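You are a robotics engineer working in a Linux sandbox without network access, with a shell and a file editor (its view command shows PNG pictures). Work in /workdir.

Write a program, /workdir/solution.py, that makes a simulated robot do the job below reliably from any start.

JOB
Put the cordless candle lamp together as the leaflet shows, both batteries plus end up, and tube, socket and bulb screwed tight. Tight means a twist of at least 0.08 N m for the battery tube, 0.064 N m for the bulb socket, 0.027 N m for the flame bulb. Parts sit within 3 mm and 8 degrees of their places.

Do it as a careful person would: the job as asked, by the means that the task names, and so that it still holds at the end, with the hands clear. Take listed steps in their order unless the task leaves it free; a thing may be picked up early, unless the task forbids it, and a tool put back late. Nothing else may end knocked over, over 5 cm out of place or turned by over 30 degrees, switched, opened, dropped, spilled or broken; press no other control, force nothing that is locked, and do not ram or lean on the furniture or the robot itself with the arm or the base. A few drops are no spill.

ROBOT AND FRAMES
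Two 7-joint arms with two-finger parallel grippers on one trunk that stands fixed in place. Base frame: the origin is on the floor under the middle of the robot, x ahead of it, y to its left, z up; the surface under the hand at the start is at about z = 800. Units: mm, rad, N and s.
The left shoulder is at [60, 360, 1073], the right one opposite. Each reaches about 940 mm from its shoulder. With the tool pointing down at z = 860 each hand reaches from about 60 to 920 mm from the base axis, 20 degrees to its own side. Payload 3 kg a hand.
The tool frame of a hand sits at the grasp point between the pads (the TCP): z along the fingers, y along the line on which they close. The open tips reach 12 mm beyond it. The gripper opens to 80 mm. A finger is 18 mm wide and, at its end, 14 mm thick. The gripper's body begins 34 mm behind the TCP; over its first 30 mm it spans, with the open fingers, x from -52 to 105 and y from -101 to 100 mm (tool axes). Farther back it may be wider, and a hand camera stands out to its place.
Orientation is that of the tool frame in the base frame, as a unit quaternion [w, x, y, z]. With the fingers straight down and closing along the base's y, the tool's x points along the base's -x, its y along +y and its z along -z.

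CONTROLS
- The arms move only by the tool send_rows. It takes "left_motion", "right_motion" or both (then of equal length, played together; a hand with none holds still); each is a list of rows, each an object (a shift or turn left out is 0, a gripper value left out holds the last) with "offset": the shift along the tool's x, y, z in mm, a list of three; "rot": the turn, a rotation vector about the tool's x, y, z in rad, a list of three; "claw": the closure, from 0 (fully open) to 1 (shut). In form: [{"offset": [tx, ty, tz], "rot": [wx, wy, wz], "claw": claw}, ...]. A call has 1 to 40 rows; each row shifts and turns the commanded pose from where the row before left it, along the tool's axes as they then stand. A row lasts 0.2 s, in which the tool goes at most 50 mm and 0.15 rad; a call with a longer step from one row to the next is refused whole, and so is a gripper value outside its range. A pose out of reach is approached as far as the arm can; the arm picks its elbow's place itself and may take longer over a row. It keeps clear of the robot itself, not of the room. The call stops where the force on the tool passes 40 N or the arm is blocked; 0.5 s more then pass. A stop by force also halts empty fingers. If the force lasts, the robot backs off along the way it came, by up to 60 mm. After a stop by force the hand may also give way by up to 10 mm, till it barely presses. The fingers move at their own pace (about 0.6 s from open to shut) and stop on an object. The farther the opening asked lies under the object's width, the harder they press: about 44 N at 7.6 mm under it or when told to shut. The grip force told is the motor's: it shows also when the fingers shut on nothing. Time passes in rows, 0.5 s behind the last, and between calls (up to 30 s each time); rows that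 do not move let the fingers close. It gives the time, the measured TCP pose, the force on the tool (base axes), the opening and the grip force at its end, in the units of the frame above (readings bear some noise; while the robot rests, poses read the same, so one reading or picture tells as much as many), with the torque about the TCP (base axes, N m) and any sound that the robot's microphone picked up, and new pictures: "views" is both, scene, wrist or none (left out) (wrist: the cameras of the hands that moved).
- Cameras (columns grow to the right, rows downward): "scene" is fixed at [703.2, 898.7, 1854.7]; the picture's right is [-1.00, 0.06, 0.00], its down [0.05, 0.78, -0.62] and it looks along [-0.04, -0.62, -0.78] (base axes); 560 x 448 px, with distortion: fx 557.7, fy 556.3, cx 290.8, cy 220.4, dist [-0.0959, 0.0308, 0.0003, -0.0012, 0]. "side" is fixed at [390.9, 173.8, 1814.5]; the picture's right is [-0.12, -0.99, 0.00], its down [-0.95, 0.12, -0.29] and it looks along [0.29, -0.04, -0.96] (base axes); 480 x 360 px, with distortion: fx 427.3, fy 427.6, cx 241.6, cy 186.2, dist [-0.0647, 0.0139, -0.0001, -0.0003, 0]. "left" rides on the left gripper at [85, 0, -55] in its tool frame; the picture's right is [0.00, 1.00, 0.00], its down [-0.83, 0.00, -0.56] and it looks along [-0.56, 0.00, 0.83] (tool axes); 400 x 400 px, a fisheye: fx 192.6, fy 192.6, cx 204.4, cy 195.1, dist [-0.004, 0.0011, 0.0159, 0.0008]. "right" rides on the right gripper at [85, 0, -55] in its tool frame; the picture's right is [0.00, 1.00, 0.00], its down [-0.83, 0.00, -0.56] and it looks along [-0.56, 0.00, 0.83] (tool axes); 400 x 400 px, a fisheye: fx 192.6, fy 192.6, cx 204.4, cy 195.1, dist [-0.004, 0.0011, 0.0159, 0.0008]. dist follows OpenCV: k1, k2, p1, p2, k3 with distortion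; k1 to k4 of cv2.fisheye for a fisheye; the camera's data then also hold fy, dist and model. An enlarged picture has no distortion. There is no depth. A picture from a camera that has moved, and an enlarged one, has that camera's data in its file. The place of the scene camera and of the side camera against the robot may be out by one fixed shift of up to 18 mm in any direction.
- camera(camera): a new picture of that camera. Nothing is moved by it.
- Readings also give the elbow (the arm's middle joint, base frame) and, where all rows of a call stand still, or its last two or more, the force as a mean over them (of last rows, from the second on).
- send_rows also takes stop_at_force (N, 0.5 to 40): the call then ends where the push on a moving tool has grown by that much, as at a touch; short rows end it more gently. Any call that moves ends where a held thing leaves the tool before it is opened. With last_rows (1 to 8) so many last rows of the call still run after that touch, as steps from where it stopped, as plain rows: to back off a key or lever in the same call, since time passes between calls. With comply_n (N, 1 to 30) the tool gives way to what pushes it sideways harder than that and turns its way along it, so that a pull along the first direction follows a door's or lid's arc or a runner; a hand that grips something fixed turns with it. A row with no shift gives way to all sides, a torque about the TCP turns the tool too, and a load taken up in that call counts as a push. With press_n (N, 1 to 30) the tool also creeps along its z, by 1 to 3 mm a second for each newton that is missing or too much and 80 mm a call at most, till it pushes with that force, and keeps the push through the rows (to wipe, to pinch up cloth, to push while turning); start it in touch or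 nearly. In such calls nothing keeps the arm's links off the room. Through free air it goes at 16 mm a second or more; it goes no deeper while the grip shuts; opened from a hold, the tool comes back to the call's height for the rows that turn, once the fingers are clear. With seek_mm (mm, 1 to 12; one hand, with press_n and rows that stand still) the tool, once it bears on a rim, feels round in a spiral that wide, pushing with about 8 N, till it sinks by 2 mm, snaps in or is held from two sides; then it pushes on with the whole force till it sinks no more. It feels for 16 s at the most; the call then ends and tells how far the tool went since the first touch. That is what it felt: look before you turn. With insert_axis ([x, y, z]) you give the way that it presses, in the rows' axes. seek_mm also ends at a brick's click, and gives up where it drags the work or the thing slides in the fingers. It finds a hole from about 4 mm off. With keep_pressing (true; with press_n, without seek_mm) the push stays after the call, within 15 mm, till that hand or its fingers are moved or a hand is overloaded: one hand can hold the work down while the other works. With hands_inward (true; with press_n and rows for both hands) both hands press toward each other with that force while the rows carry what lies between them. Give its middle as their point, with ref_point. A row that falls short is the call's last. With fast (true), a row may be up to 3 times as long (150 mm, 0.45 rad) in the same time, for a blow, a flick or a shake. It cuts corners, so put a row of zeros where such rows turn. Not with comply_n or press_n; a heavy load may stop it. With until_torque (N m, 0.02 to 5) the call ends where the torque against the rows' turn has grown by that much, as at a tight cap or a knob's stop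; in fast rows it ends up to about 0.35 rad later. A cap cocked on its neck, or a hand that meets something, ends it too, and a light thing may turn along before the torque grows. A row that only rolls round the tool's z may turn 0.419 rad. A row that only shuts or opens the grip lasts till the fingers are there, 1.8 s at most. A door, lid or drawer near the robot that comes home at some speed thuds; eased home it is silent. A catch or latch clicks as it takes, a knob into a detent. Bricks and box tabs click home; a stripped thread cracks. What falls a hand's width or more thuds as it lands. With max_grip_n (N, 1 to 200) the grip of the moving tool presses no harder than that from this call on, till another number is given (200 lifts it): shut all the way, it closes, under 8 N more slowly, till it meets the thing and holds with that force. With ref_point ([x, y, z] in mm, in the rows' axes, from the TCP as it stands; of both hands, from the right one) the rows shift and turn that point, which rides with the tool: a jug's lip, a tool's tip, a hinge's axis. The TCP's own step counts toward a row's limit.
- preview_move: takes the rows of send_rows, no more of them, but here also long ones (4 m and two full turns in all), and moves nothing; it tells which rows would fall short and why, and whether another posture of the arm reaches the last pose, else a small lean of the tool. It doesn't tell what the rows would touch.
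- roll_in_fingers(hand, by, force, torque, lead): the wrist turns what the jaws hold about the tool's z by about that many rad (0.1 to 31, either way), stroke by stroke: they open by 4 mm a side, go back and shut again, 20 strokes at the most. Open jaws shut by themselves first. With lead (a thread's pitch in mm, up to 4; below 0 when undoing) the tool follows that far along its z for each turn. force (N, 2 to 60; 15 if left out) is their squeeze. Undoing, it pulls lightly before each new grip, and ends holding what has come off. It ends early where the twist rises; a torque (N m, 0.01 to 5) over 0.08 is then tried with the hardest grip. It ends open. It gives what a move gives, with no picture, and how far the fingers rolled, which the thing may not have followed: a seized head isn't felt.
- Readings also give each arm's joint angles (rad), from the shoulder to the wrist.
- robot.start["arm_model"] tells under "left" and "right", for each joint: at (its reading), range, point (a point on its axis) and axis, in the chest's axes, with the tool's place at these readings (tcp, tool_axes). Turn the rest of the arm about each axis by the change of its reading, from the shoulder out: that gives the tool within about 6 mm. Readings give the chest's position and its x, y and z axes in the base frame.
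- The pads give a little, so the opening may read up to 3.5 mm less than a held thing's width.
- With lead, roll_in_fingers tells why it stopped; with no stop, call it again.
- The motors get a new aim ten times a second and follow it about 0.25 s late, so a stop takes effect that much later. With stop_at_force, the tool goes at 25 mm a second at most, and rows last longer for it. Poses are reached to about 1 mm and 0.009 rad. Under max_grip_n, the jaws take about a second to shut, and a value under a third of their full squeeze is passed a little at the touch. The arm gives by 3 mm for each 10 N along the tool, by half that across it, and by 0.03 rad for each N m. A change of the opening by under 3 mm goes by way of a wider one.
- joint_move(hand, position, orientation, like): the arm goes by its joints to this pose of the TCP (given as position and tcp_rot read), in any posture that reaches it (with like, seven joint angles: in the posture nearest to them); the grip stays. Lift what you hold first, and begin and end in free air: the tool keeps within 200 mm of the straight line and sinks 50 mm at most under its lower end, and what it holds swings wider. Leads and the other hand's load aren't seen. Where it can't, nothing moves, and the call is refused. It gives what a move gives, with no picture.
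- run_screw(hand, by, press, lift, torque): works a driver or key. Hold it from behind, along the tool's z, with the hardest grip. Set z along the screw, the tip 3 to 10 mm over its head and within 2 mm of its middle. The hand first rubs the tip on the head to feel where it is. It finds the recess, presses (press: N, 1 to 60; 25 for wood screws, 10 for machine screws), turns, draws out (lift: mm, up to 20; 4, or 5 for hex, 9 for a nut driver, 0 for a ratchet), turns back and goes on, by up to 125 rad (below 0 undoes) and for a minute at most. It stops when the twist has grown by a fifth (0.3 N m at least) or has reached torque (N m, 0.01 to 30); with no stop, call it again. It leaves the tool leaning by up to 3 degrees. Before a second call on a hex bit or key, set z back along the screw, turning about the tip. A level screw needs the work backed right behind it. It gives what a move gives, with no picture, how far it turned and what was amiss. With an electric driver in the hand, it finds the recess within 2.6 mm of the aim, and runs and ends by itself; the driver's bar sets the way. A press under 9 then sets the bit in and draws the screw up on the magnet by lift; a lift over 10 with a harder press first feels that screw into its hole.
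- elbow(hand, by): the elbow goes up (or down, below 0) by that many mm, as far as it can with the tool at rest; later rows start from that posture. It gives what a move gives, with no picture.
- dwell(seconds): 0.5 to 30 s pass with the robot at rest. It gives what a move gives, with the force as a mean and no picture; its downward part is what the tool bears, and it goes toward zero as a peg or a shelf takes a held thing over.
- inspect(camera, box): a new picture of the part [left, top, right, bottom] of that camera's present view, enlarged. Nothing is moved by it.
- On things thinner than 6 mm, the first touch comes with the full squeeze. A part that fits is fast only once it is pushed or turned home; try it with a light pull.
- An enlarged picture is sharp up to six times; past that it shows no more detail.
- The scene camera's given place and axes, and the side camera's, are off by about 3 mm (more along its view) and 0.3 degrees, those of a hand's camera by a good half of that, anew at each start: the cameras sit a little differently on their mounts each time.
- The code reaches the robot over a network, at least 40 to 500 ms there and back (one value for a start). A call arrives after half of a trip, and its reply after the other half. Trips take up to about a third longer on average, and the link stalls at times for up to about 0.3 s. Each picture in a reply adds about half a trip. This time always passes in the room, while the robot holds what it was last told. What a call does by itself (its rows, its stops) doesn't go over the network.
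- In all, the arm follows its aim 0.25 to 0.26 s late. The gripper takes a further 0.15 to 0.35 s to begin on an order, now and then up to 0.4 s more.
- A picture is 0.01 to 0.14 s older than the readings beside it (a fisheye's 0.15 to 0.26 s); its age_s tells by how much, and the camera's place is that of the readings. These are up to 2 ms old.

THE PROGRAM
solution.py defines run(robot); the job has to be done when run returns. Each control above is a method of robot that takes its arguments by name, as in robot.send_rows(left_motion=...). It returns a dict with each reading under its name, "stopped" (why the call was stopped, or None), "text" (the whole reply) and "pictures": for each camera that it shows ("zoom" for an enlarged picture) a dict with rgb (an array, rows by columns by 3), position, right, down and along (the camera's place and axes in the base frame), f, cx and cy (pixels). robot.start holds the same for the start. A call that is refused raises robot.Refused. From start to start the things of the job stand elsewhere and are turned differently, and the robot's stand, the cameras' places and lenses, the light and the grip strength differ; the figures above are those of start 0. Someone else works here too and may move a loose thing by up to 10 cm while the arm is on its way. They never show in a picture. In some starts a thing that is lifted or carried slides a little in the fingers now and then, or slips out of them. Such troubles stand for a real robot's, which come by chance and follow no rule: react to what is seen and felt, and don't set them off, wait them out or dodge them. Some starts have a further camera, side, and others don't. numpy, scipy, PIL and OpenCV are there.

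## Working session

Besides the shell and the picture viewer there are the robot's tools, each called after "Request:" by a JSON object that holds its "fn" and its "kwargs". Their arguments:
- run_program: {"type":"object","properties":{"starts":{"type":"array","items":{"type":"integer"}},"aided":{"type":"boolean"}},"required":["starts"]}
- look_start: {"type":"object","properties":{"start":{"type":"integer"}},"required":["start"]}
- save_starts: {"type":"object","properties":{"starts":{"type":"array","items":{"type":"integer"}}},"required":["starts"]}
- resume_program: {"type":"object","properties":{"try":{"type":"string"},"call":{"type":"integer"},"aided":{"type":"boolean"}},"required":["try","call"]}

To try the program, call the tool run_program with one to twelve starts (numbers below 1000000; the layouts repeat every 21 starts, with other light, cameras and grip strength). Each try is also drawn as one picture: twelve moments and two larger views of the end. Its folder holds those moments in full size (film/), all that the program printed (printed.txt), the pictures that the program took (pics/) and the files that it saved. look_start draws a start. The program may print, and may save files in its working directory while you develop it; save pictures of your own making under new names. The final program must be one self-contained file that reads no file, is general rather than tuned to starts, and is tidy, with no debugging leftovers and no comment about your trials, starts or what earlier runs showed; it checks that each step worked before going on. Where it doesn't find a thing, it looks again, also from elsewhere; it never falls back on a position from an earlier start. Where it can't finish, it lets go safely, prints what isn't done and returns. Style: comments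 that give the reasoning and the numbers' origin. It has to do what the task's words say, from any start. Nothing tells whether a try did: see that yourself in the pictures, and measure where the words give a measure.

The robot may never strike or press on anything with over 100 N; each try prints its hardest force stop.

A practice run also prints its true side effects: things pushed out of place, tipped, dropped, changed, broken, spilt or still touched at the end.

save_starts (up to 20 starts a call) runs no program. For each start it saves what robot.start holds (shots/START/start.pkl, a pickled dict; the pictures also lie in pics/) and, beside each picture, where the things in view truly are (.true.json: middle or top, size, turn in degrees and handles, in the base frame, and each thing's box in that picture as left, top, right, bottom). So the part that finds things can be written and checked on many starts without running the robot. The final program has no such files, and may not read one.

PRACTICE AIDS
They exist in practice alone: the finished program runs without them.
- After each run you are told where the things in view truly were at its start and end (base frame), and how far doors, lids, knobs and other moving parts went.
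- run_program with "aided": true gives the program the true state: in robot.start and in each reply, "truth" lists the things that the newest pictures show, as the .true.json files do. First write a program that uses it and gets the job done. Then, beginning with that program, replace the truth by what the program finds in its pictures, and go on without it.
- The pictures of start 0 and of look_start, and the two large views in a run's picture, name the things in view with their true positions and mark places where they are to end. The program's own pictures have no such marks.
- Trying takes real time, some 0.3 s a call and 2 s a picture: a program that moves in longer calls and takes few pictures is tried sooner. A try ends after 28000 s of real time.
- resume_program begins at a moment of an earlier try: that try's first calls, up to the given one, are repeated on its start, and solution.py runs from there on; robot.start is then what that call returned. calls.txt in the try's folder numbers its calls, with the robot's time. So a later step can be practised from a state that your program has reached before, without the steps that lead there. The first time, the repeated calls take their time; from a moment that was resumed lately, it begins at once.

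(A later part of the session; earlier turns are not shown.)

View /workdir/tmp/b.png

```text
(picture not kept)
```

```bash
cd /workdir && cat src/3_hand.py
```

```text
# ---------------------------------------------------------------------------------------------
# The hand's shape and the arm's reach
# ---------------------------------------------------------------------------------------------
# A pose is six numbers: the TCP, the tool's lean from straight down as a level rotation vector,
# and its yaw. The yaw is not wrapped, so it also tells which way round the wrist is wound.

PAD = 3.0           # the grooves in the pads cross this far beyond the TCP
FULL_OPEN = 80.0
# As (x, x, y, y, z, z) in the tool frame, from the task and side views of a hand: the palm, the
# box on its back, the camera, the camera's bracket, the wrist and the lug on the wrist.
HAND_BOXES = ((-21, 21, -103, 103, -130, -34), (-54, -21, -19, 19, -86, -43), (74, 111, -24, 24, -86, -48),
              (21, 80, -24, 24, -102, -68), (-45, 45, -45, 45, -300, -103), (-62, 0, -92, 0, -160, -110))
UPPER_ARM, FOREARM = 326.6, 392.8       # from the joints' places in the arm model
WRIST_DROP, WRIST_OFFSET = 207.0, 88.0
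FOREARM_KINK = 0.21                     # between the forearm's joint axis and its line
FOREARM_RADIUS, FOREARM_BULGE = 60.0, 78.0      # the wrist's housing stands out to one side
WIND = (-1.75, 3.3)                     # the last joint's range, less a third of a rad at each end


def finger_boxes(opening):
    """Tip and shank of both fingers, in the same form."""
    inner = opening / 2
    return [(-x, x, *sorted((side * (inner + near), side * (inner + far))), back, front)
            for side in (-1, 1) for x, near, far, back, front in ((10, 0, 15, -7, 12), (13, 8, 27, -36, -7))]


def rotation_of(poses):
    poses = np.asarray(poses)
    return turn(poses[..., [3, 4, 5]] * (1, 1, 0)) @ turn(poses[..., [3, 4, 5]] * UP) * (-1, 1, -1)


def poses_for(point, local, yaws, tilts):
    """Poses with these yaws, tilted about the tool's y, that put a point of the tool on `point`."""
    yaws, tilts = np.broadcast_arrays(yaws, tilts)
    poses = np.stack([0 * yaws, 0 * yaws, 0 * yaws, tilts * np.sin(yaws), -tilts * np.cos(yaws), yaws], -1)
    poses[..., :3] = point - rotation_of(poses) @ local
    return poses


def by_ends(held):
    return abs(held.axis[1]) > 0.95


def tilt_of(held, like=None):
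    """The tilt of the tool with which a part in the fingers stands upright, or lies like another."""
    tilt = 0.0 if by_ends(held) else np.arctan2(-held.axis[0], -held.axis[2])
    return tilt if like is None else tilt - np.sign(tilt) * np.arccos(like.axis[2])


def shifted(poses, shifts):
    return poses + shifts @ np.eye(3, 6)


def raised(poses, by):
    return shifted(poses, np.multiply.outer(by, UP))


def between(start, end, pace):
    """Poses from one to another; pace(gone, left) gives the length of each step. The steps also
    keep under the 0.15 rad that a row may turn."""
    length = max(np.linalg.norm(end[:3] - start[:3]), 1e-6)
    angle = np.linalg.norm(end[3:5] - start[3:5]) + abs(end[5] - start[5])
    longest = 0.135 * length / max(angle, 1e-9)
    gone = [0.0]
    while gone[-1] < length:
        gone.append(min(gone[-1] + min(pace(gone[-1], length - gone[-1]), longest), length))
    return start + np.outer(np.array(gone[1:]) / length, end - start)


def line(start, end):
    """A straight way that starts gently and ends in short rows, which are met more exactly."""
    return between(start, end, lambda gone, left: min(45, 8 + gone, 1 + 0.6 * left))


class Reach:
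    """What poses an arm can take, by a plain model with the elbow up."""

    def __init__(self, shoulder, sign):
        self.shoulder = shoulder
        self.sign = sign        # the arms mirror each other: +1 right, -1 left

    def wrist(self, poses):
        tool = rotation_of(poses)[..., 2]
        flange = poses[..., :3] - WRIST_DROP * tool
        return flange - WRIST_OFFSET * square_to(flange - self.shoulder, tool)

    def spare(self, poses):
        """How much farther the arm could stretch."""
        return UPPER_ARM + FOREARM - np.linalg.norm(self.wrist(poses) - self.shoulder, axis=-1)

    def forearm(self, poses):
        """Unit vectors along the forearm and square to it, downward."""
        line = self.wrist(poses) - self.shoulder
        length = np.linalg.norm(line, axis=-1, keepdims=True)
        cosine = (length ** 2 + FOREARM ** 2 - UPPER_ARM ** 2) / (2 * length * FOREARM)
        dip = np.arccos(np.clip(cosine, -1, 1)) + FOREARM_KINK
        along = np.cos(dip) * line / length + np.sin(dip) * square_to(-UP, line / length)
        return along, square_to(-line, along)

    def wind(self, poses):
        """How far the last joint is wound; screwing a part on lowers the yaw."""
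        outward = square_to(self.forearm(poses)[0], rotation_of(poses)[..., 2])
        outward = np.einsum("...i,...ij->...j", outward, turn(poses[..., 3:] * (1, 1, 0)))
        return self.sign * (poses[..., 5] - np.arctan2(outward[..., 1], outward[..., 0]))

    def allows(self, poses, spare=4.0):
        """Also keeps the tool below the forearm's line or well beside it: the wrist bends little
        upward, and has to spin to get past that line."""
        along, below = self.forearm(poses)
        tool = rotation_of(poses)[..., 2]
        bend, swing = np.sum(tool * below, -1), np.abs(np.sum(tool * np.cross(along, below), -1))
        wind = self.wind(poses)
        return ((self.spare(poses) > spare) & ((bend > 0.06) | ((swing > 0.35) & (bend > -0.1)))
                & (wind > WIND[0] - 0.05) & (wind < WIND[1] + 0.05))

    def pulled_in(self, poses, spare=4.0):
        """The same poses, but drawn toward the shoulder where they are out of reach."""
        for _ in range(3):
            inward = unit((self.shoulder - poses[..., :3]) * (1, 1, 0))
            poses = shifted(poses, inward * np.maximum(spare - self.spare(poses), 0)[..., None])
        return poses

    def bearing(self, point):
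        return np.arctan2(point[1] - self.shoulder[1], point[0] - self.shoulder[0])

    def yaws(self, point, step=0.17):
        """The yaws that the hand can take over a point, from one end of its wind to the other."""
        return self.bearing(point) + self.sign * np.linspace(*WIND, int(np.ptp(WIND) / step) + 1)

    def yaws_along(self, part, skew=0.0):
        """Those yaws with which the fingers close across a lying part, or so much askew of that."""
        yaws = part.bearing + np.unique(grid(np.pi * np.arange(-3, 4), [-skew, skew]).sum(1).round(6))
        usable = self.yaws(part.base)
        return yaws[(yaws > usable.min()) & (yaws < usable.max())]

    def clearance(self, poses, opening, points, room, held=None):
        """For each pose, the least distance of the hand, the forearm and a held part from these
        points, from the wall and, but for the fingers, from the table."""
        poses = np.atleast_2d(poses)
        rotations, wrists = rotation_of(poses), self.wrist(poses)
        corners = np.vstack([grid(box[:2], box[2:4], box[4:]) for box in HAND_BOXES])
        corners = poses[:, None, :3] + corners @ rotations.transpose(0, 2, 1)
        bulges = unit(np.cross(self.forearm(poses)[0], rotations[..., 2]))
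        offsets = (points - wrists[:, None]).astype(np.float32)
        for way, ends in ((bulges, (0, FOREARM_BULGE)), (square_to(self.shoulder - wrists, bulges), (0, 300))):
            offsets -= np.clip(np.einsum("kni,ki->kn", offsets, way), *ends)[..., None] * way[:, None]
        forearm = np.minimum(np.linalg.norm(offsets, axis=-1).min(1, initial=np.inf),
                             wrists[:, 2] + FOREARM_BULGE * np.minimum(bulges[:, 2], 0) - TABLE)
        return np.min([room.back - corners[..., 0].max(1), corners[..., 2].min(1) - TABLE,
                       forearm - FOREARM_RADIUS, hand_gaps(poses, opening, points, held)], 0)


def hand_gaps(poses, opening, points, held=None):
    """For each pose, the least distance of these points from the hand and what it holds."""
    offsets = points - poses[:, None, :3]
    near = (np.linalg.norm(offsets, axis=-1) < 280).any(0)
    local = (offsets[:, near] @ rotation_of(poses)).astype(np.float32)
    gaps = []
    for box in np.array([*HAND_BOXES, *finger_boxes(opening)], np.float32):
        outside = np.maximum(np.maximum(box[::2] - local, local - box[1::2]), 0)
        gaps.append(np.sqrt(np.einsum("kni,kni->kn", outside, outside)))
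    if held is not None:
        height = (local - held.base) @ held.axis
        beside = np.linalg.norm(local - held.at(height), axis=-1) - held.kind.widest
        gaps.append(np.hypot(np.maximum(beside, 0), np.maximum(np.maximum(-height, height - held.kind.height), 0)))
    return np.min(gaps, axis=(0, 2), initial=100.0)


def lowest_point(pose, held):
    """How far the hand, with what it holds, reaches below the TCP."""
    points = [grid(box[:2], box[2:4], box[4:]) for box in (*HAND_BOXES, *finger_boxes(FULL_OPEN))]
    return -(np.vstack(points if held is None else [*points, held.skin]) @ rotation_of(pose)[2]).min()


class Arm:
    """One arm: its moves, its grip and its camera."""

    def __init__(self, robot, side):
        self.robot, self.side = robot, side
        start = robot.start
        shoulder = np.array(start["arm_model"][side]["point"][0]) @ start["chest axes"] + start["chest position"]
        self.reach = Reach(shoulder, 1 if side == "right" else -1)
        self.held = None            # the part in the fingers, in the tool frame
        self.shunned = []           # grips that have failed
        self.take_readings(start)
        self.aim = self.pose        # rows add to the commanded pose, which is not told
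        self.lens = start["pictures"][side]
        self.offset = self.pose[:3] - View(self.lens, self.opening).tool_position
        self.mount_error = self.balance = None

    def take_readings(self, reply):
        w, x, y, z = reply[f"{self.side}_tcp_rot"]
        rotation = Rotation.from_quat([x, y, z, w]).as_matrix()
        lean = unit(np.cross(-UP, rotation[:, 2])) * np.arccos(np.clip(-rotation[2, 2], -1, 1))
        across = turn(-lean) @ rotation[:, 1]
        self.pose = np.array([*reply[f"{self.side}_position"], *lean[:2], np.arctan2(-across[0], across[1])])
        joints = reply[f"{self.side}_joint angles"]
        self.pose[5] -= 2 * np.pi * np.round(self.reach.sign * (joints[6] + self.reach.wind(self.pose)) / (2 * np.pi))
        self.drift = abs(joints[2])     # the upper arm's roll, zero with the elbow up
        self.opening = reply[f"{self.side}_grip_width"]
        self.force = np.linalg.norm(reply[f"{self.side}_force"])

    def rows_to(self, poses):
        poses = np.vstack([self.aim, poses])
        rotations = rotation_of(poses)
        shifts = np.einsum("ni,nij->nj", np.diff(poses[:, :3], axis=0), rotations[:-1])
        turns = Rotation.from_matrix(rotations[:-1].transpose(0, 2, 1) @ rotations[1:]).as_rotvec()
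        return [{"offset": shift.tolist(), "rot": rot.tolist()} for shift, rot in zip(shifts, turns)]

    def send(self, rows, **options):
        reply = self.robot.send_rows(**{f"{self.side}_motion": rows}, **options)
        self.take_readings(reply)
        if self.held is not None and self.opening < 0.3 * self.held.kind.width:
            name, self.held, self.aim = self.held.kind.name, None, self.pose
            raise Trouble(f"the {name} left the fingers")
        return reply

    def can_follow(self, poses):
        """Ask the robot itself. A third of the poses tell as much as all."""
        poses = poses[::-1][::max(3, len(poses) // 39 + 1)][::-1]
        reply = self.robot.preview_move(**{f"{self.side}_motion": self.rows_to(poses)})
        return "row" not in str(reply.get(f"{self.side} hand would fall short"))

    def follow(self, poses, opening=None, **options):
        """Go through these poses, a row each. Returns the last reply."""
        for first in range(0, len(poses), 39):
            chunk = poses[first:first + 39]
            last = first + 39 >= len(poses)
            rows = self.rows_to(chunk) + [{}] * last
            if opening is not None:
                rows[0]["claw"] = 1 - opening / FULL_OPEN
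            reply = self.send(rows, **{name: value for name, value in options.items() if last or name != "views"})
            if reply["stopped"] or "press_n" in options:
                self.aim = self.pose
                break
            # A pose is met to about 1 mm. Within that, the reading and the sum of the rows are
            # both fair guesses of the commanded pose; beyond it, only the reading is.
            miss = self.pose - chunk[-1]
            astray = np.linalg.norm(miss[:3]) > 3 or np.abs(miss[3:]).max() > 0.015
            self.aim = chunk[-1] + miss * last * (1.0 if astray else 0.4)
        return reply

    def go(self, poses, **options):
        """Follow a way through free air, and make sure of its end. The heaviest part weighs 4 N."""
        goal, sinking = poses[-1], poses[0][2] < self.aim[2]
        for _ in range(3):
            reply = self.follow(poses, **options)
            if reply["stopped"] or self.force > 8 or (sinking and "leant on" in reply["text"]):
                raise Trouble(f"the {self.side} arm met something")
            miss = self.pose - goal
            if np.linalg.norm(miss[:3]) < 3 and np.abs(miss[3:]).max() < 0.015:
                return reply
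            if np.linalg.norm(miss[:3]) > 25:
                break
            poses = line(self.aim, goal)
        raise Trouble(f"the {self.side} arm fell {np.linalg.norm(miss[:3]):.0f} mm short")

    def move(self, goal, **options):
        return self.go(line(self.aim, goal), **options)

    def take_posture(self, joints):
        """Change to the posture nearest to these joint angles, with the tool ending where it is."""
        x, y, z, w = Rotation.from_matrix(rotation_of(self.pose)).as_quat().tolist()
        with suppress(self.robot.Refused):
            self.take_readings(self.robot.joint_move(hand=self.side, position=self.pose[:3].tolist(),
                                                     orientation=[w, x, y, z], like=joints))
            self.aim = self.pose

    def roll(self, yaw, pace=0.41, press=None, torque=None):
        """Turn the upright tool about its z, which rows may do by 0.419 rad. Tells whether the
        torque grew by so much."""
        count = max(int(np.ceil(abs(self.aim[5] - yaw) / pace)), 1)
        rows = [{"rot": [0, 0, (self.aim[5] - yaw) / count]}] * count
        if press is None:
            reply = self.send([{"offset": [0, 0, self.aim[2] - self.pose[2]]}, *rows, {}])
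        else:
            reply = self.send(rows + [{}], press_n=press, until_torque=torque)
        # A press leaves the commanded pose deeper than the real one, by 0.6 mm for each N.
        self.aim = self.pose if reply["stopped"] else raised(self.pose, -0.6 * (press or 0))
        return "torque" in (reply["stopped"] or "")

    def feel(self, goal, pace, force):
        """Go straight at `pace` mm a row till the push grows by `force`; tells if it did."""
        return bool(self.follow(between(self.aim, goal, lambda gone, left: pace), stop_at_force=force)["stopped"])

    def seek(self, direction):
        """Feel for an opening within 3 mm, pushing along a direction in the tool frame."""
        self.send([{}] * 2, press_n=6, seek_mm=3, insert_axis=direction.tolist())
        self.aim = self.pose

    def caught(self):
        """Try the held part with a light pull. If its thread has caught, the lamp comes along with its
        4 N or more, and is let down again."""
        low = self.pose
        self.move(raised(low, 6.0))
        if self.force < 3:
            return False
        self.move(raised(low, 1.0))
        return True

    def shut(self, force):
        self.send([{"claw": 1.0}], max_grip_n=force)

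    def open(self, opening):
        self.held = None
        self.send([{"claw": 1 - min(opening, FULL_OPEN) / FULL_OPEN}], max_grip_n=200)

    def holding(self, pose=None):
        """The held part in the base frame."""
        pose = self.pose if pose is None else pose
        return self.held.carried(pose[:3], rotation_of(pose))

    def calibrate(self, picture):
        error, strength = find_mount_error(View(picture, self.opening))
        if strength < 0.6:
            raise Trouble(f"the {self.side} camera does not show its fingers")
        self.mount_error, self.balance = error, table_colour(picture)

    def view(self, picture):
        return View(picture, self.opening, self.offset, self.mount_error, self.balance)

    def zoom(self, box):
        return self.view(self.robot.inspect(camera=self.side, box=box)["pictures"]["zoom"])

    def look_at(self, points, margin=10.0):
        """An enlarged picture with these points in it, and a margin in mm around them."""
        rotation = rotation_of(self.pose)
        right, down, along = CAMERA_AXES @ rotation.T
        place = self.pose[:3] + rotation @ CAMERA_PLACE
        wide = View({**self.lens, "position": place, "right": right, "down": down, "along": along}, self.opening)
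        pixels = wide.project(points)
        side = np.ptp(pixels, axis=0).max() + 2 * margin / wide.pixel_size(points.mean(0))
        side = np.clip(side, wide.size[0] / 6, 0.6 * wide.size[0])      # sharp up to six times
        corner = np.clip((pixels.min(0) + pixels.max(0) - side) / 2, 0, wide.size - side)
        return self.zoom([int(value) for value in (*corner, *(corner + side))])
```

```bash
cd /workdir && cat src/5_job.py
```

```text
# ---------------------------------------------------------------------------------------------
# The job
# ---------------------------------------------------------------------------------------------

# From these places, 60 mm over the leaflet's top edge, the hand cameras see all that the arms
# reach; the two boxes are the halves of the wide picture that look past the fingers.
LOOKOUTS = {"right": ((730, -330), (710, -90)), "left": ((710, 110), (700, 350))}
LOOKOUT_HEIGHT = 1130.0
LOOKOUT_BOXES = ([55, 45, 235, 225], [175, 45, 355, 225])
PARKED_JOINTS = [-0.3, -0.5, 0.0, 2.4, 0.0, 1.2, -0.3]     # of either arm, parked with its elbow up
GRIP = 30.0
TOUCH = 4.0             # eight times the noise of the force readings
SEATED = 2.5            # the task allows 3 mm; a part's height is seen to half a mm
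ATTEMPTS = 12


class Job:
    def __init__(self, robot):
        self.robot = robot
        self.arms = [Arm(robot, side) for side in LOOKOUTS]
        self.scene = None
        self.done = 1           # steps of the leaflet; the first is the foot itself
        self.attempt = 0        # at the present step
        self.offers = 0         # how often the part that was last picked up has been brought to the lamp

    @property
    def holder(self):
        return next((arm for arm in self.arms if arm.held), None)

    def on_lamp(self, step):
        """Whether the step's part has been left on the lamp: it went there and is nowhere else."""
        needed = sum(later.kind is step.kind for later in STEPS[self.done:])
        return self.offers and not self.holder and sum(part.kind is step.kind for part in self.scene.loose) < needed

    # Getting about

    def above(self, arm, pose, extra=0.0):
        """The pose raised till the hand is 20 mm over the tallest part, wherever that may stand."""
        tallest = max(built(min(self.done + 1, len(STEPS))).height + 5, TUBE.height)
        return raised(pose, max(TABLE + tallest + 20 + extra + lowest_point(pose, arm.held) - pose[2], 0))

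    def park(self, arm):
        """Out of the other arm's way and short of the sideboard. There is room to bring the elbow
        back up, which wanders off from move to move till the shoulder meets its stop."""
        goal = np.array([450, -480 * arm.reach.sign, LOOKOUT_HEIGHT, 0, 0, 0])
        if np.linalg.norm((arm.pose - goal)[:3]) > 10:
            self.cross(arm, goal)
        if arm.drift > 0.3:
            arm.take_posture(PARKED_JOINTS)

    def travel(self, arm, goal, **options):
        for other in self.arms:
            if other is not arm or arm.drift > 0.7:
                self.park(other)
        return self.cross(arm, goal, **options)

    def cross(self, arm, goal, **options):
        """Up, across and down. Where the straight way across is barred, try it higher, and by way
        of an upright hand nearer the robot."""
        for extra, inward in itertools.product((0, 50, 100, 170), (None, 0, 120)):
            corners = [self.above(arm, pose, extra) for pose in (arm.aim, goal)]
            if inward is not None:
                corners.insert(1, shifted(np.mean(corners, 0) * (1, 1, 1, 0, 0, 1), -inward * heading(0.0)))
            legs = [arm.reach.pulled_in(line(*ends)) for ends in itertools.pairwise([arm.aim, *corners, goal])]
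            across = np.vstack([legs[0][-1], *legs[1:-1]])
            if self.scene is None or self.scene.passable(arm, across):
                poses = np.vstack(legs)
                if arm.can_follow(poses):
                    return arm.go(poses, **options)
        raise Trouble(f"the {arm.side} arm has no free way to {goal[:3].round()}")

    # Looking

    def survey(self):
        """Find the furniture and all parts that are still to be used. One that is overlooked could be
        run into, so look up to twice more, from other places; so do later attempts."""
        first = 3 * max(self.attempt - 1, 0)
        for count in range(first, first + 3):
            self.look_round((50 * heading(2.4 * count) - 30 * heading(0.0)) * (count > 0))
            if len(self.scene.loose) + bool(self.offers) >= len(STEPS) - self.done:
                return

    def look_round(self, shift):
        views = []
        for arm in self.arms:
            for x, y in LOOKOUTS[arm.side]:
                goal = shifted(np.array([x, y, LOOKOUT_HEIGHT, 0, -0.06, 0]), shift)
                reply = self.travel(arm, arm.reach.pulled_in(goal, 10), opening=FULL_OPEN, views="wrist")
                if arm.balance is None:
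                    arm.calibrate(reply["pictures"][arm.side])
                views += [arm.zoom(box) for box in LOOKOUT_BOXES]
        room = Room(views) if self.scene is None else self.scene.room
        for view in views:
            room.hide_leaflet(view)
        # The part in hand before may be on the lamp by now.
        counts = range(self.done, self.done + 1 + bool(self.offers))
        score, lamp = best_backed(spot([standing(built(count), 0, 0)], views, room, []) for count in counts)
        if score < SPOTTED:
            raise Trouble("the foot is not to be seen")
        found = [lamp]
        # Large parts first: their brass and grey would otherwise pass for small ones.
        for kind in sorted((step.kind for step in STEPS[self.done:]), key=lambda kind: -kind.height * kind.widest):
            found += filter(None, [find(kind, views, room, found)])
        self.scene = Scene(self.arms, room, replace(lamp, kind=built(self.done)), found[1:])

    def refresh(self, arm, picture):
        """Check the parts near the hand, and look for any that someone has moved. Tells if one was."""
        before, gone, view = self.scene, [], arm.view(picture)
        before.room.hide_leaflet(view)
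        view.hide([arm.holding()] if arm.held else [])
        for part in sorted(before.parts, key=lambda part: np.linalg.norm(part.base - view.eye)):
            score, shown = likeness(part, view)
            if shown > 0.5 and score < SPOTTED and np.linalg.norm((part.base - arm.pose[:3])[:2]) < 200:
                gone.append(part)
            else:
                view.hide([part])
        for part in gone:
            score, found = spot([part], [view], before.room, [other for other in before.parts if other not in gone])
            if score > SPOTTED and np.linalg.norm(found.base - part.base) > 5:
                self.scene = self.scene.having(part, found)
        return self.scene is not before

    def pinpoint(self, arm, part, view=None, above=-np.inf):
        """A part's exact place on the table, from its edges above some z in an enlarged picture. Unless the
        socket plainly stands (its edges then reach 0.5, else 0.35), all of its ways to rest are tried."""
        view = view or arm.look_at(part.skin)
        others = [other for other in self.scene.parts if apart(other, part)]

        def fitted(guess):
            swing = None if guess.on_end else (UP, guess.kind.height / 2, 0.3)
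            return fit(view, guess, np.eye(3)[:2], 8, swing, others, above)

        ring = part.kind is RING        # ragged with leaves, and of the same outline either way up
        found, strength = fitted(stood_up(part) if ring and part.on_end else part)
        if part.kind is SOCKET and not (part.upright and strength > 0.45):
            found, strength = max(map(fitted, socket_rests(part)), key=lambda pair: pair[1])
        if strength < (0.2 if ring else 0.3) or likeness(found, view)[0] < 0.1:
            raise Trouble(f"the {part.kind.name} is not where it was")
        return by_berries(found, [view]) if ring else found

    def measure_held(self, arm, view):
        """See how the part lies in the fingers now, and tell whether it could be made out. It may have
        slid along itself a little or far, swung as well, or even sagged sideways. A freer model fits
        stray edges better too, so it has to explain more of them by some factor."""
        tool = view.tool_position, view.tool_rotation
        part, closing = arm.held.carried(*tool), view.tool_rotation[:, 1]
        along, aside = part.axis, np.cross(closing, part.axis)
        swing = (closing, (PAD * UP - arm.held.base) @ arm.held.axis, 0.25)
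        sagged = 1.3 if off_middle(arm.held) > 4 else 1.6       # likelier in the very tips of the fingers
        fits = ((1.0, fit(view, part, [along], 8)), (1.3, fit(view, part, [along], 16)),
                (1.25, fit(view, part, [along], 8, swing)), (sagged, fit(view, part, [along, aside], 8, swing)))
        part, strength = fits[np.argmax([explained(view, found) / factor for factor, (found, _) in fits])][1]
        if strength > 0.22:
            arm.held = part.seen_from(*tool)
        return strength > 0.22

    def examine(self, step, arm, beside=0.0):
        """Look at the lamp from above, with an arm that can work there; each attempt does so from
        another side. Returns that arm, the picture, and the whole lamp as it should now be."""
        arm = next((other for other in (arm, *self.arms) if other and self.scene.serves(other)), arm or self.arms[0])
        lamp = replace(self.scene.lamp, kind=built(self.done + 1))
        pose = self.scene.vantage(arm, lamp, beside, arm.aim[5] + 0.9 * arm.reach.sign * (self.attempt % 4))
        if np.linalg.norm((pose - arm.aim)[:2]) < 5 and np.linalg.norm(arm.aim[3:5]) < 0.05:
            arm.move(raised(arm.aim, pose[2] - arm.aim[2]))
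            arm.move(pose)
        else:
            self.travel(arm, pose, opening=opening_for(step))
        view = arm.look_at(lamp.skin)
        lamp = self.pinpoint(arm, lamp, view)
        self.scene.lamp = replace(lamp, kind=built(self.done))
        return arm, view, lamp

    def height_on_lamp(self, step, view):
        """The step's part as it sits on the lamp. It cannot be lower than its seat."""
        part = standing(step.kind, *self.scene.lamp.base[:2], step.seat + 6)
        part, strength = fit(view, part, [UP], 7, others=[self.scene.lamp])
        if strength < 0.3:
            raise Trouble(f"the {step.kind.name} is not to be seen on the lamp")
        return part

    # Handling

    def take(self, arm, part, pose):
        """Go down to a part whose place is known exactly, and grip it."""
        ready = raised(hover_over(part, pose), 4 - GAP)
        arm.move(ready)
        if arm.feel(pose, 5 if part.on_end else 2, TOUCH) and arm.pose[2] > pose[2] + 2.5:
            arm.move(ready)
            raise Trouble(f"the fingers met something on the way down to the {part.kind.name}")
        self.close_on(arm, part)

    def close_on(self, arm, part):
        before = arm.opening
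        arm.shut(GRIP)
        held, opening = in_fingers(part, arm.pose), arm.opening
        if not -4 < opening - (part.kind.height if by_ends(held) else part.kind.width) < 2:
            arm.open(before)
            raise Trouble(f"the fingers shut to {opening:.0f} mm on the {part.kind.name}")
        arm.held = held

    def pick_up(self, choice):
        """Pick a part up as chosen, unless the view from over it shows things otherwise than they seemed."""
        arm, part = choice.arm, choice.part
        hover = hover_over(part, choice.pose)
        arm.shunned.append(choice.pose)         # till it has worked
        reply = self.travel(arm, arm.reach.pulled_in(self.above(arm, hover)), opening=choice.opening, views="wrist")
        if not self.refresh(arm, reply["pictures"][arm.side]):
            arm.move(hover)
            found = self.pinpoint(arm, part)
            if found.axis @ part.axis > 0.85:
                local = part.seen_from(choice.pose[:3], rotation_of(choice.pose)).base
                yaw = choice.pose[5] + np.cross(part.axis, found.axis)[2]
                tilt = choice.pose[3:5] @ -heading(yaw + np.pi / 2)[:2]
                self.take(arm, found, poses_for(found.base, local, yaw, tilt))
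                found, self.offers = None, 0
            self.scene = self.scene.having(part, found)
        arm.shunned.pop()

    def set_down(self, arm, target):
        """Put the held part on the table, and see how it is there."""
        choice = self.scene.setting_down(arm, arm.held, target, self.scene.lamp if target.kind is FOOT else None)
        if choice.cost == np.inf:
            return self.put_aside(arm)
        self.travel(arm, raised(choice.pose, 30.0))
        seen = target.upright and self.measure_held(arm, arm.look_at(arm.holding().skin))
        pose = placing_poses(target, arm.held, choice.pose[5])
        arm.move(raised(pose, 5.0 if seen else 15.0))
        if not arm.feel(raised(pose, -8.0), 1.0, TOUCH):
            raise Trouble(f"the {target.kind.name} did not meet the table")
        part = at_rest(arm.holding())
        arm.open(arm.opening + PLAY)
        arm.move(hover_over(target, arm.aim))
        self.scene = self.scene.having(None, self.pinpoint(arm, part))

    def put_aside(self, arm):
        part = self.scene.lamp if arm.held.kind is FOOT else arm.holding()
        best = cheapest(self.scene.setting_down(arm, arm.held, target, part).dearer(DETOUR * (not target.upright))
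                        for target in self.scene.targets(arm, part, part.kind is not FOOT and not in_groove(arm.held)))
        if best.cost == np.inf:
            raise Trouble(f"there is no place to set the {part.kind.name} down")
        self.set_down(arm, best.target)

    def place_foot(self):
        """Move the foot, if that lets the arms get at the lamp and the parts better."""
        while not self.holder and (choice := self.scene.moving_foot()):
            self.pick_up(choice)
        if self.holder:
            self.set_down(self.holder, choice.target)

    def shift_lamp(self, arm, target):
        """Carry the lamp just clear of the table, by the uppermost part that is fast on it. The tube is
        taken 15 mm higher than usual, which keeps the finger tips 3 mm over the sleeve."""
        lamp = self.scene.lamp
        step = next((step for step in reversed(STEPS[:self.done]) if step.tight), STEPS[0])
        yaw = arm.reach.yaws(lamp.base).mean()
        self.travel(arm, self.scene.vantage(arm, lamp, 0.0, yaw), opening=opening_for(step))
        self.scene.lamp = self.pinpoint(arm, lamp)
        handle = standing(step.kind, *self.scene.lamp.base[:2], step.seat)
        self.take(arm, handle, raised(grip_poses(handle, arm.aim[5], 0.0), 15.0 * (step.kind is TUBE)))
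        try:
            arm.follow(line(arm.aim, raised(arm.aim, 6.0)))
            arm.feel(shifted(arm.aim, target.base - self.scene.lamp.base), 4, TOUCH)
            arm.feel(raised(arm.aim, -10.0), 1.0, TOUCH)
        finally:
            arm.open(opening_for(step))
        lamp = standing(lamp.kind, *arm.pose[:2])
        arm.move(hover_over(lamp, arm.aim))
        self.scene.lamp = self.pinpoint(arm, lamp)

    def fetch(self, step):
        """Pick up the step's part in a way in which it can go onto the lamp."""
        for _ in range(6):
            if not any(part.kind is step.kind for part in self.scene.loose):
                raise Trouble(f"no {step.kind.name} is to be seen")
            if (shift := self.scene.shifting_lamp(step)).arm:
                self.shift_lamp(shift.arm, shift.target)
            choice = self.scene.fetching(step, detours=2)
            if choice.cost == np.inf:
                break
            self.pick_up(choice)
            if self.holder and choice.target is None:
                return
            if self.holder:
                self.set_down(self.holder, choice.target)
        raise Trouble(f"there is no way to bring the {step.kind.name} to the lamp")

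    def aim_at_lamp(self, arm, step):
        """Bring the held part over the lamp and see both in one picture. Returns the hand's yaw."""
        for _ in range(4):
            choice = self.scene.mounting(arm, arm.held, step)
            if choice.cost == np.inf:
                raise Trouble(f"the {step.kind.name} cannot be set on the lamp as it is held")
            lamp, tilt, yaw = self.scene.lamp, tilt_of(arm.held), choice.pose[5]
            self.travel(arm, lookout_poses(lamp, arm.held, step, yaw))
            # The lamp's top tells its place best, unless the camera is about level with it.
            top = TABLE + (lamp.kind.height - 45) * (tilt < 0.55)
            view = arm.look_at(np.vstack([arm.holding().skin, lamp.skin[lamp.skin[:, 2] > top]]))
            if not self.measure_held(arm, view):
                raise Trouble(f"the {step.kind.name} is not to be made out in the fingers")
            if abs(tilt_of(arm.held) - tilt) < 0.07 and self.scene.mounting(arm, arm.held, step).cost < np.inf:
                view.hide([arm.holding()])
                try:
                    self.scene.lamp = self.pinpoint(arm, lamp, view, top)
                    return yaw
                except Trouble:
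                    if not self.refresh(arm, self.robot.camera(camera=arm.side)["pictures"][arm.side]):
                        raise
        raise Trouble(f"the {step.kind.name} keeps moving in the fingers")

    def insert(self, arm, step):
        """Lower the held part onto the lamp till it bears, or as far as the hand can go."""
        self.offers += 1
        yaw = self.aim_at_lamp(arm, step)
        lamp, held = self.scene.lamp, arm.held

        def at(height):
            return mount_poses(lamp, held, height, yaw)

        def height():
            return arm.holding().base[2] - TABLE

        arm.move(at(step.meets + 8))
        arm.move(at(step.meets + 3))
        lowest = self.scene.lowest(held, step)
        bears = arm.feel(at(step.enters - 2), 1.5, TOUCH)
        if bears and height() > step.enters:
            arm.seek(-held.axis)
            if height() > step.enters and not arm.caught():
                arm.move(raised(arm.pose, GAP))
                raise Trouble(f"the {step.kind.name} does not go on")
        if height() > lowest + 1 and not (bears and step.tight):        # a thread stops it early
            arm.feel(raised(arm.aim, lowest - (lowest == step.seat) * 3 - height()), 4, TOUCH)
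        self.scene.lamp = standing(lamp.kind, *arm.holding().base[:2])
        if not (step.tight and in_groove(held) and self.scene.serves(arm)):
            part = arm.holding()
            arm.open(opening_for(part))
            arm.move(arm.reach.pulled_in(hover_over(part, arm.aim)))

    def take_on_lamp(self, step, arm):
        """Grip the step's part from straight above where it sits on the lamp."""
        arm, view, _ = self.examine(step, arm)
        part = self.height_on_lamp(step, view)
        pose = grip_poses(part, arm.reach.yaws(part.base).max(), 0.0)
        if hand_gaps(pose[None], part.kind.width, self.scene.lamp.skin) < 1:
            raise Trouble(f"the fingers do not reach the {step.kind.name} on the lamp")
        arm.move(hover_over(part, pose), opening=opening_for(part))
        self.take(arm, part, pose)
        return arm

    def screw(self, arm, step):
        """Screw the part that is held on the lamp tight, stroke by stroke, and let go of it."""
        scene, kind = self.scene, step.kind
        yaws = arm.reach.yaws(scene.lamp.base)
        # The press holds the foot on the table against the twist: 0.02 N m for each N. The twist
        # exceeds what is asked by three times the noise of its readings.
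        press, twist = 120 * step.tight + 3, step.tight + 0.07
        for stroke in range(8):     # the threads have three turns, which take five strokes
            if stroke:
                arm.roll(yaws.max())
                arm.move(grip_poses(part, yaws.max(), 0.0))
                self.close_on(arm, part)
            try:
                # A quick stroke also feels the foot's inertia, so a slow one has the last word.
                tight = (arm.roll(yaws.min(), press=press, torque=twist)
                         and arm.roll(max(arm.aim[5] - 0.8, yaws.min() - 0.2), 0.08, press, twist))
                if np.linalg.norm((arm.pose[:3] - scene.lamp.base)[:2]) > 2:
                    scene.lamp = standing(scene.lamp.kind, *arm.pose[:2])
                part = standing(kind, *scene.lamp.base[:2], max(arm.holding().base[2] - TABLE, step.seat))
            finally:
                arm.open(opening_for(step))
            if tight:
                return
        raise Trouble(f"the {kind.name} does not get tight")

    def confirm(self, step, arm):
        """See that the step's part sits at its height. A battery shows from straight over the tube."""
        arm, view, lamp = self.examine(step, arm, CAMERA_PLACE[0] * (step.kind is BATTERY))
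        if step.kind is BATTERY:
            view = arm.look_at(lamp.circle(lamp.kind.height, 10), 3)
            seated = cap_strength(view, standing(BATTERY, *lamp.base[:2], step.seat + 1)) > 0.4
        else:
            seated = (likeness(lamp, view)[0] > 0.5
                      and self.height_on_lamp(step, view).base[2] < TABLE + step.seat + SEATED)
        if not seated:
            raise Trouble(f"the {step.kind.name} does not sit as it should")
        self.scene.lamp = lamp

    def add(self, step):
        """One step of the leaflet, from wherever an earlier attempt at it has left things."""
        if self.done == 1 and not self.holder and not self.offers and not any(map(self.scene.serves, self.arms)):
            self.place_foot()
        if self.on_lamp(step) and not step.tight and self.attempt % 3 == 0:
            self.take_on_lamp(step, None)       # two looks have found it amiss: set it on anew
        elif not self.holder and not self.on_lamp(step):
            self.fetch(step)
        arm = self.holder
        if arm:
            self.insert(arm, step)
        if step.tight:
            arm = self.holder or self.take_on_lamp(step, arm)
            self.screw(arm, step)
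        self.confirm(step, arm)
        self.done, self.offers = self.done + 1, 0

    def persist(self, action, *arguments):
        """Try an action till it works. After a mishap a part in hand is offered to the lamp once
        more; otherwise it is put aside, and everything is looked at anew."""
        for self.attempt in range(ATTEMPTS):
            try:
                if self.holder and self.offers != 1:
                    self.put_aside(self.holder)
                if not self.holder and (self.attempt or self.scene is None):
                    self.survey()
                return action(*arguments)
            except (Trouble, self.robot.Refused) as trouble:
                print(f"Step {self.done + 1}, attempt {self.attempt + 1}: {trouble}.")
        raise Trouble("too many attempts")

    def withdraw(self):
        """Let go of what is still held, on the table, and take the hands away."""
        for arm in sorted(self.arms, key=lambda arm: -arm.pose[0]):
            for attempt in range(4):
                with suppress(Trouble, self.robot.Refused):
                    if arm.held and attempt < 2:
                        self.put_aside(arm)
                    elif arm.held:      # no free place is in reach: lower it till it bears
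                        arm.feel(raised(arm.aim, TABLE - arm.aim[2]), 4, TOUCH)
                        arm.open(arm.opening + PLAY)
                    self.park(arm)
                    break


def run(robot):
    job = Job(robot)
    with suppress(Trouble):
        job.persist(job.place_foot)
        for step in STEPS[1:]:
            job.persist(job.add, step)
    job.withdraw()
    missing = ", ".join(step.kind.name for step in STEPS[job.done:])
    print(f"Not done: {missing}." if missing else "The lamp is together.")
```

```bash
cd /workdir && cat mk.sh mkdrop.sh tmp/lib.py tmp/t_noway2.py; ls runs/053_start311 runs/053_start311/film; ls src; cat src/2_room.py
```

```text
#!/bin/sh
cd /workdir
if [ "$1" = final ]; then cat src/[0-9]*.py > solution.py; else cat src/[0-9]*.py dev/show.py dev/debug.py > solution.py; fi
python -m py_compile solution.py && python -m pyflakes solution.py 2>/dev/null | head; rm -rf __pycache__
#!/bin/sh
# mkdrop.sh "[steps]" seed count "(first row, last row)"|None
cd /workdir
{ cat src/[0-9]*.py dev/show.py dev/debug.py; echo "STEPS_TO_DROP = $1; SEED = ${2:-0}; COUNT = ${3:-1}; ROWS = ${4:-None}"; cat dev/drop.py; } > solution.py
python -m py_compile solution.py; rm -rf __pycache__
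import glob,pickle,time,sys,os
exec(''.join(open(f).read() for f in sorted(glob.glob('/workdir/src/[0-9]*.py'))+['/workdir/dev/show.py']))
np.set_printoptions(precision=1,suppress=True,linewidth=200)
sys.path.insert(0,'/workdir/tmp'); from tile import tile
def rundir(p): return sorted(glob.glob('/workdir/runs/'+p))[-1]
def unflat(t): return t and Part(built(t[0]) if isinstance(t[0], int) else {s.kind.name: s.kind for s in STEPS}[t[0]], t[1], t[2])
def load_view(d,n):
    D=pickle.load(open(f'{d}/v{n:03d}.pkl','rb')); v=View.__new__(View); v.__dict__.update(D['view'])
    v.rgb=v.picture['rgb'].astype(np.float32); v.slopes={}; v.colours=v.classify(v.balance); v.truth=D['truth']; return v
def load_fit(d,n):
    F=pickle.load(open(f'{d}/f{n:03d}.pkl','rb')); v=load_view(d,F['view'])
    v.open=np.unpackbits(F['open']).reshape(v.open.shape)
    return v,unflat(F['part']),unflat(F['found']),[[unflat(p) if isinstance(p,tuple) else p for p in x] if isinstance(x,list) else x for x in F['args']]
TRUE_NAME = {'foot': 'weighted lamp foot', 'lamp': 'weighted lamp foot'}
def true_of(v,part):
    T=[t for t in v.truth or [] if t['name']==TRUE_NAME.get(part.kind.name,part.kind.name)]
    mid=part.at(20.0) if part.kind.name=='lamp' else part.middle
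    return min(T,key=lambda t:np.linalg.norm(mid-t['centre']),default=None),mid
def crop(v,im,pts,scale,size=400,margin=8):
    u=(v.project(pts)+.5)*scale; c=(u.min(0)+u.max(0))/2; h=np.ptp(u,axis=0).max()/2+margin*scale
    M=np.array([[size/2/h,0,-(c[0]-h)*size/2/h],[0,size/2/h,-(c[1]-h)*size/2/h]])
    return cv2.warpAffine(im,M,(size,size),flags=cv2.INTER_CUBIC)
class FR: start=pickle.load(open('/workdir/shots/3/start.pkl','rb'))
def load_state(d,call):
    S=pickle.load(open(f'{d}/state_{call}.pkl','rb')); job=Job(FR); job.done=S['done']
    room=Room.__new__(Room); room.__dict__.update(S['room']); room.boxes=[b if len(b)==4 else (*b,20. if b[1].min()<45 and b[1].max()>90 else 100.) for b in room.boxes]
    for arm,a in zip(job.arms,S['arms']):
        a=dict(a); arm.reach.shoulder=a.pop('shoulder'); a['held']=unflat(a['held']); arm.__dict__.update(a); arm.can_follow=lambda p:True
    job.scene=Scene(job.arms,room,unflat(S['lamp']),[unflat(p) for p in S['loose']]); return job
exec(open('/workdir/tmp/lib.py').read())
import re
ims=[]
for f in sorted(glob.glob('/workdir/runs/*/printed.txt')):
    if open(f).read().count('no way to bring')<2: continue
    d=os.path.dirname(f); r=d.split('/')[-1]; calls=sorted(int(re.findall(r'state_(\d+)',f)[0]) for f in glob.glob(d+'/state_*.pkl'))
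    if not calls: continue
    try: job=load_state(d,calls[-1])
    except Exception as e: print(r,repr(e)); continue
    for a in job.arms: a.shunned=[]
    step=STEPS[job.done]; sc=job.scene
    P=[p for p in sc.loose if p.kind is step.kind]
    if not P: continue
    acc=sc.access(step); sh=sc.shifting_lamp(step)
    print(r,step.kind.name,f'access {acc:.0f} shift {sh.cost:.0f}',[(p.middle,p.axis.round(2).tolist()) for p in P])
    im=np.full((400,400,3),255,np.uint8); cen=P[0].middle if P else sc.lamp.base
    def px(p): return (np.stack([200-(p[...,1]-cen[1]),200-(p[...,0]-cen[0])],-1)).astype(int)
    room=sc.room; cv2.rectangle(im,*px(np.array([[room.front,room.left],[room.back,room.right]])).tolist(),(200,150,100),1)
    for pts,col in [(room.points,(150,150,150))]+[(p.skin,(0,0,255) if p in P else (0,130,0)) for p in sc.parts]:
        for u in px(pts): cv2.circle(im,u.tolist(),1,col,-1)
    cv2.putText(im,f'{r} {acc:.0f} {sh.cost:.0f}',(3,14),0,0.5,(0,0,0),1); ims.append(cv2.resize(im,(280,280),interpolation=cv2.INTER_AREA))
tile(ims,'/workdir/tmp/a.png',4)
runs/053_start311:
calls.txt
film
film.png
pics
printed.txt
solution.py

runs/053_start311/film:
00_0s.png
01_49s.png
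02_77s.png
03_95s.png
04_123s.png
05_158s.png
06_198s.png
07_248s.png
08_313s.png
09_373s.png
10_471s.png
11_571s.png
0_head.py
1_vision.py
2_room.py
3_hand.py
4_plan.py
5_job.py


# ---------------------------------------------------------------------------------------------
# What stands where
# ---------------------------------------------------------------------------------------------

CELL = 2.0                                      # of the map of the table
MAP_X, MAP_Y = np.arange(400, 1150, CELL), np.arange(-800, 900, CELL)    # more than the arms reach
LEAFLET_WIDTH, LEAFLET_DEPTH = 420.0, 195.0     # an A3 sheet on an easel, measured
LEAFLET_PROFILE = ((0, 130, 145, LEAFLET_DEPTH), (3, 267, 267, 30))      # depth against height
BLOCK_HEIGHT = 20.0
OTHER_HEIGHT = 100.0                            # allowed for things of unknown shape
SPOTTED = 0.35                                  # least likeness of a part that counts as seen


class Room:
    """The sideboard's top and the things on it that have to stay as they are."""

    def __init__(self, views):
        self.cells = grid(MAP_X, MAP_Y, [TABLE]).reshape(len(MAP_X), len(MAP_Y), 3)
        seen = np.any([view.read(view.open, self.cells) for view in views], 0)
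        blue = self.coloured(views, BLUE, 0) > 0
        top = max(self.regions(blue, 10), key=np.sum, default=None)
        if top is None:
            raise Trouble("the sideboard's top is not in view")
        rows, columns = top.sum(1), top.sum(0)
        self.front, self.back = MAP_X[rows > 0.15 * rows.max()][[0, -1]]
        self.right, self.left = MAP_Y[columns > 0.15 * columns.max()][[0, -1]]
        self.leaflet = self.find_leaflet(seen * (2.0 * blue - 1))
        self.points = self.leaflet_points()
        self.boxes = []
        # What else hides the top from all sides over more than 50 mm is the foot, told by its
        # brass, or the wooden block, or some other thing.
        covered = seen & ~blue & self.holds(self.cells, 4)
        brass, wood = self.coloured(views, BRASS, 10), self.coloured(views, WOOD, BLOCK_HEIGHT)
        for region in self.regions(covered, 50):
            if brass[region].mean() < 0.4:
                outline = cv2.minAreaRect(self.cells[region][:, :2].astype(np.float32))
                self.add_box(outline, BLOCK_HEIGHT if wood[region].mean() > 0.4 else OTHER_HEIGHT)

    def coloured(self, views, colour, height):
        """For each cell, the share of the views with it in sight that show this colour there."""
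        points = self.cells + height * UP
        votes = sum(view.read(view.open * (view.colours == colour), points).astype(float) for view in views)
        return votes / np.maximum(sum(view.read(view.open, points) for view in views), 1)

    @staticmethod
    def regions(mask, least_width):
        disc = cv2.getStructuringElement(cv2.MORPH_ELLIPSE, (int(least_width / CELL) | 1,) * 2)
        count, labels = cv2.connectedComponents(cv2.morphologyEx(mask.astype(np.uint8), cv2.MORPH_OPEN, disc))
        return [labels == label for label in range(1, count)]

    def find_leaflet(self, blueness):
        """The middle of the sheet's lower edge and the level direction in which it leans away.

        That edge is a line of the sheet's width with bare top before it and beyond its ends. The right
        end has the say, since the sheet hides some of the top beyond its left end from the lookouts.
        """
        offsets = span(LEAFLET_WIDTH / 2 + 30, CELL)
        offsets = grid(offsets, offsets).reshape(len(offsets), -1, 2)
        best = (0.6, None)
        for angle in span(0.8, 0.02):
            away = heading(angle)
            depth, leftward = offsets @ away[:2], offsets @ (-away[1], away[0])
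            outside = np.abs(leftward) - LEAFLET_WIDTH / 2
            before = (depth < 0) & (depth > -12) & (outside < 0)
            behind = (depth > 0) & (depth < 12) & (outside < 0)
            beyond = ((depth > 0) & (depth < 12) & (outside > 0) & (outside < 24)) * np.where(leftward < 0, 4, 1)
            pattern = 0.4 * before / before.sum() - 0.4 * behind / behind.sum() + 0.2 * beyond / beyond.sum()
            scores = cv2.filter2D(blueness, -1, pattern) * (self.cells[..., 0] < self.back - 100)
            if scores.max() > best[0]:
                best = (scores.max(), (self.cells.reshape(-1, 3)[scores.argmax()], away))
        return best[1]

    def leaflet_points(self):
        if self.leaflet is None:
            return np.zeros((0, 3))
        middle, away = self.leaflet
        depth, along, height = grid(np.arange(0, LEAFLET_DEPTH, 6), span(LEAFLET_WIDTH / 2 + 3, 14), [0]).T
        height = np.interp(depth, *LEAFLET_PROFILE)
        ends = np.abs(along) > LEAFLET_WIDTH / 2
        sheet = middle + np.outer(depth, away) + np.outer(along, np.cross(UP, away)) + np.outer(height, UP)
        flanks = (sheet[ends] - np.multiply.outer(np.arange(14, 270, 14), UP)[:, None]).reshape(-1, 3)
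        return np.vstack([sheet, flanks[flanks[:, 2] > TABLE]])

    def add_box(self, outline, height):
        (x, y), size, degrees = outline
        middle, half, axes = np.array([x, y, TABLE]), np.add(size, 2) / 2, turn(np.radians(degrees) * UP)
        local = grid(span(half[0], 10), span(half[1], 10), np.arange(height, 0, -14))
        outer = (np.abs(local[:, :2]) > half - 1).any(1) | (local[:, 2] == height)
        self.points = np.vstack([self.points, middle + local[outer] @ axes.T])
        self.boxes.append((middle, half, axes, height))

    def holds(self, points, margin=0.0):
        """Whether these points lie over the bare top, with a margin to its edges and to what
        stands on it. Behind the leaflet does not count."""
        x, y = points[..., 0], points[..., 1]
        inside = np.min([x - self.front, self.back - x, y - self.right, self.left - y], 0) > margin
        if self.leaflet is not None:
            middle, away = self.leaflet
            beside = np.abs((points - middle) @ np.cross(UP, away)) - LEAFLET_WIDTH / 2
            inside &= np.maximum(beside, (middle - points) @ away) > margin
        return inside & (self.off_boxes(points) > margin)

    def off_boxes(self, points, tallest=np.inf):
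        return np.min([(np.abs((points - middle) @ axes[:, :2]) - half).max(-1)
                       for middle, half, axes, height in self.boxes if height <= tallest], 0, initial=np.inf)

    def bears(self, point, level):
        """Whether a part can rest about here at this level, which is the table's or the block's."""
        return self.holds(point, -10) if level < BLOCK_HEIGHT / 2 else self.off_boxes(point, BLOCK_HEIGHT) < 10

    def hide_leaflet(self, view):
        """Leave out the sheet's pixels: its drawings have the colours of the parts."""
        if self.leaflet is not None:
            middle, away = self.leaflet
            top = LEAFLET_PROFILE[0][1] * away + LEAFLET_PROFILE[1][1] * UP
            mesh = grid(span(LEAFLET_WIDTH / 2, 21), np.linspace(0, 1, 9))
            corners = (middle + mesh @ np.array([np.cross(UP, away), top])).reshape(-1, 9, 3)
            for row, column in itertools.product(range(len(corners) - 1), range(8)):
                view.fill(view.open, corners[row:row + 2, column:column + 2].reshape(-1, 3), 0)


def backing(part, views):
    """The part's likeness over the views, each counting by how much of it they could show."""
    scores, shown = np.transpose([likeness(part, view) for view in views])
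    return scores @ shown / max(shown.sum(), 0.6)


def best_backed(pairs):
    """Of some pairs of a score and a part, that with the highest score."""
    return max(pairs, key=lambda pair: pair[0], default=(0.0, None))


def settle(part, views):
    """Move a guess about on the table till the views back it best."""
    score = backing(part, views)
    for step in (6.0, 3.0, 1.5):
        for _ in range(4):
            trials = [part.shifted(step * heading(quarter * np.pi / 2)) for quarter in range(4)]
            if not part.upright:
                trials += [part.swung(way * step / part.kind.height * UP, part.middle) for way in (-1.5, 1.5)]
            scores = [backing(trial, views) for trial in trials]
            if max(scores) <= score:
                break
            score, part = max(scores), trials[np.argmax(scores)]
    return score, part


def apart(one, other):
    """Whether two parts could both be where they are thought to be: the axis of each is clear of the other.
    No more than 8 mm are asked, since a wide part may lean on its neighbour."""
    def within(inner, outer):
        axis = inner.at(np.linspace(1, inner.kind.height - 1, 9))
        return outer.contains(axis, min(inner.kind.radius(5), 8)).any()

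    return not (within(one, other) or within(other, one))


def spot(models, views, room, others):
    """The best backed pose, with its score, for a part that is none of the others. The models are
    the ways in which it may stand or lie; each is put with its mark on every patch of that colour."""
    kind = models[0].kind
    colour, height = kind.mark
    places = []
    for view in views:
        for point, area in patches(view, colour, models[0].at(height)[2]):
            if area > 0.25 * kind.widest ** 2 and room.bears(point, models[0].level):
                if all(np.linalg.norm(point - place) > 5 for place in places):
                    places.append(point)

    def possible(part):     # what shows beyond the front edge is on the floor
        return part.middle[0] > room.front - 3 and all(apart(part, other) for other in others)

    guesses = filter(possible, (model.shifted(place - model.at(height)) for place in places for model in models))
    guesses = sorted(guesses, key=lambda guess: -backing(guess, views))
    found = [settle(guess, views) for guess in guesses[:3 if len(models) == 1 else 6]]
    return best_backed((score, part) for score, part in found if possible(part))


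def find(kind, views, room, others):
    """A part of this kind, or None. One that has slipped out of the fingers may have toppled or landed on
    the block, so that is tried too, if under two thirds of its outline bear it out standing on the table.
    Failing that, one end may be propped up by 10 mm on the foot's rim. How the socket rests, and which
    side of a flat ring is up, shows only from close by; till then they are taken to stand."""
    def toppled(dip=0.0, level=0.0):
        return [lying(kind, 0, 0, angle, dip, level) for angle in np.arange(16) * np.pi / 8]

    options = []
    for enough, ways in ((0.65, [[standing(kind, 0, 0)]]),
                         (SPOTTED, [toppled(), toppled(level=BLOCK_HEIGHT), [standing(kind, 0, 0, BLOCK_HEIGHT)]]),
                         (SPOTTED, [toppled(rise / kind.height) for rise in (-10, 10)])):
        options += [spot(models, views, room, others) for models in ways]
        score, part = best_backed(options)
        if score > enough:
            break
    if score < SPOTTED:
        return None
    if kind is RING and not part.upright:
        return by_berries(part, views)
    return stood_up(part) if kind is SOCKET else part
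```

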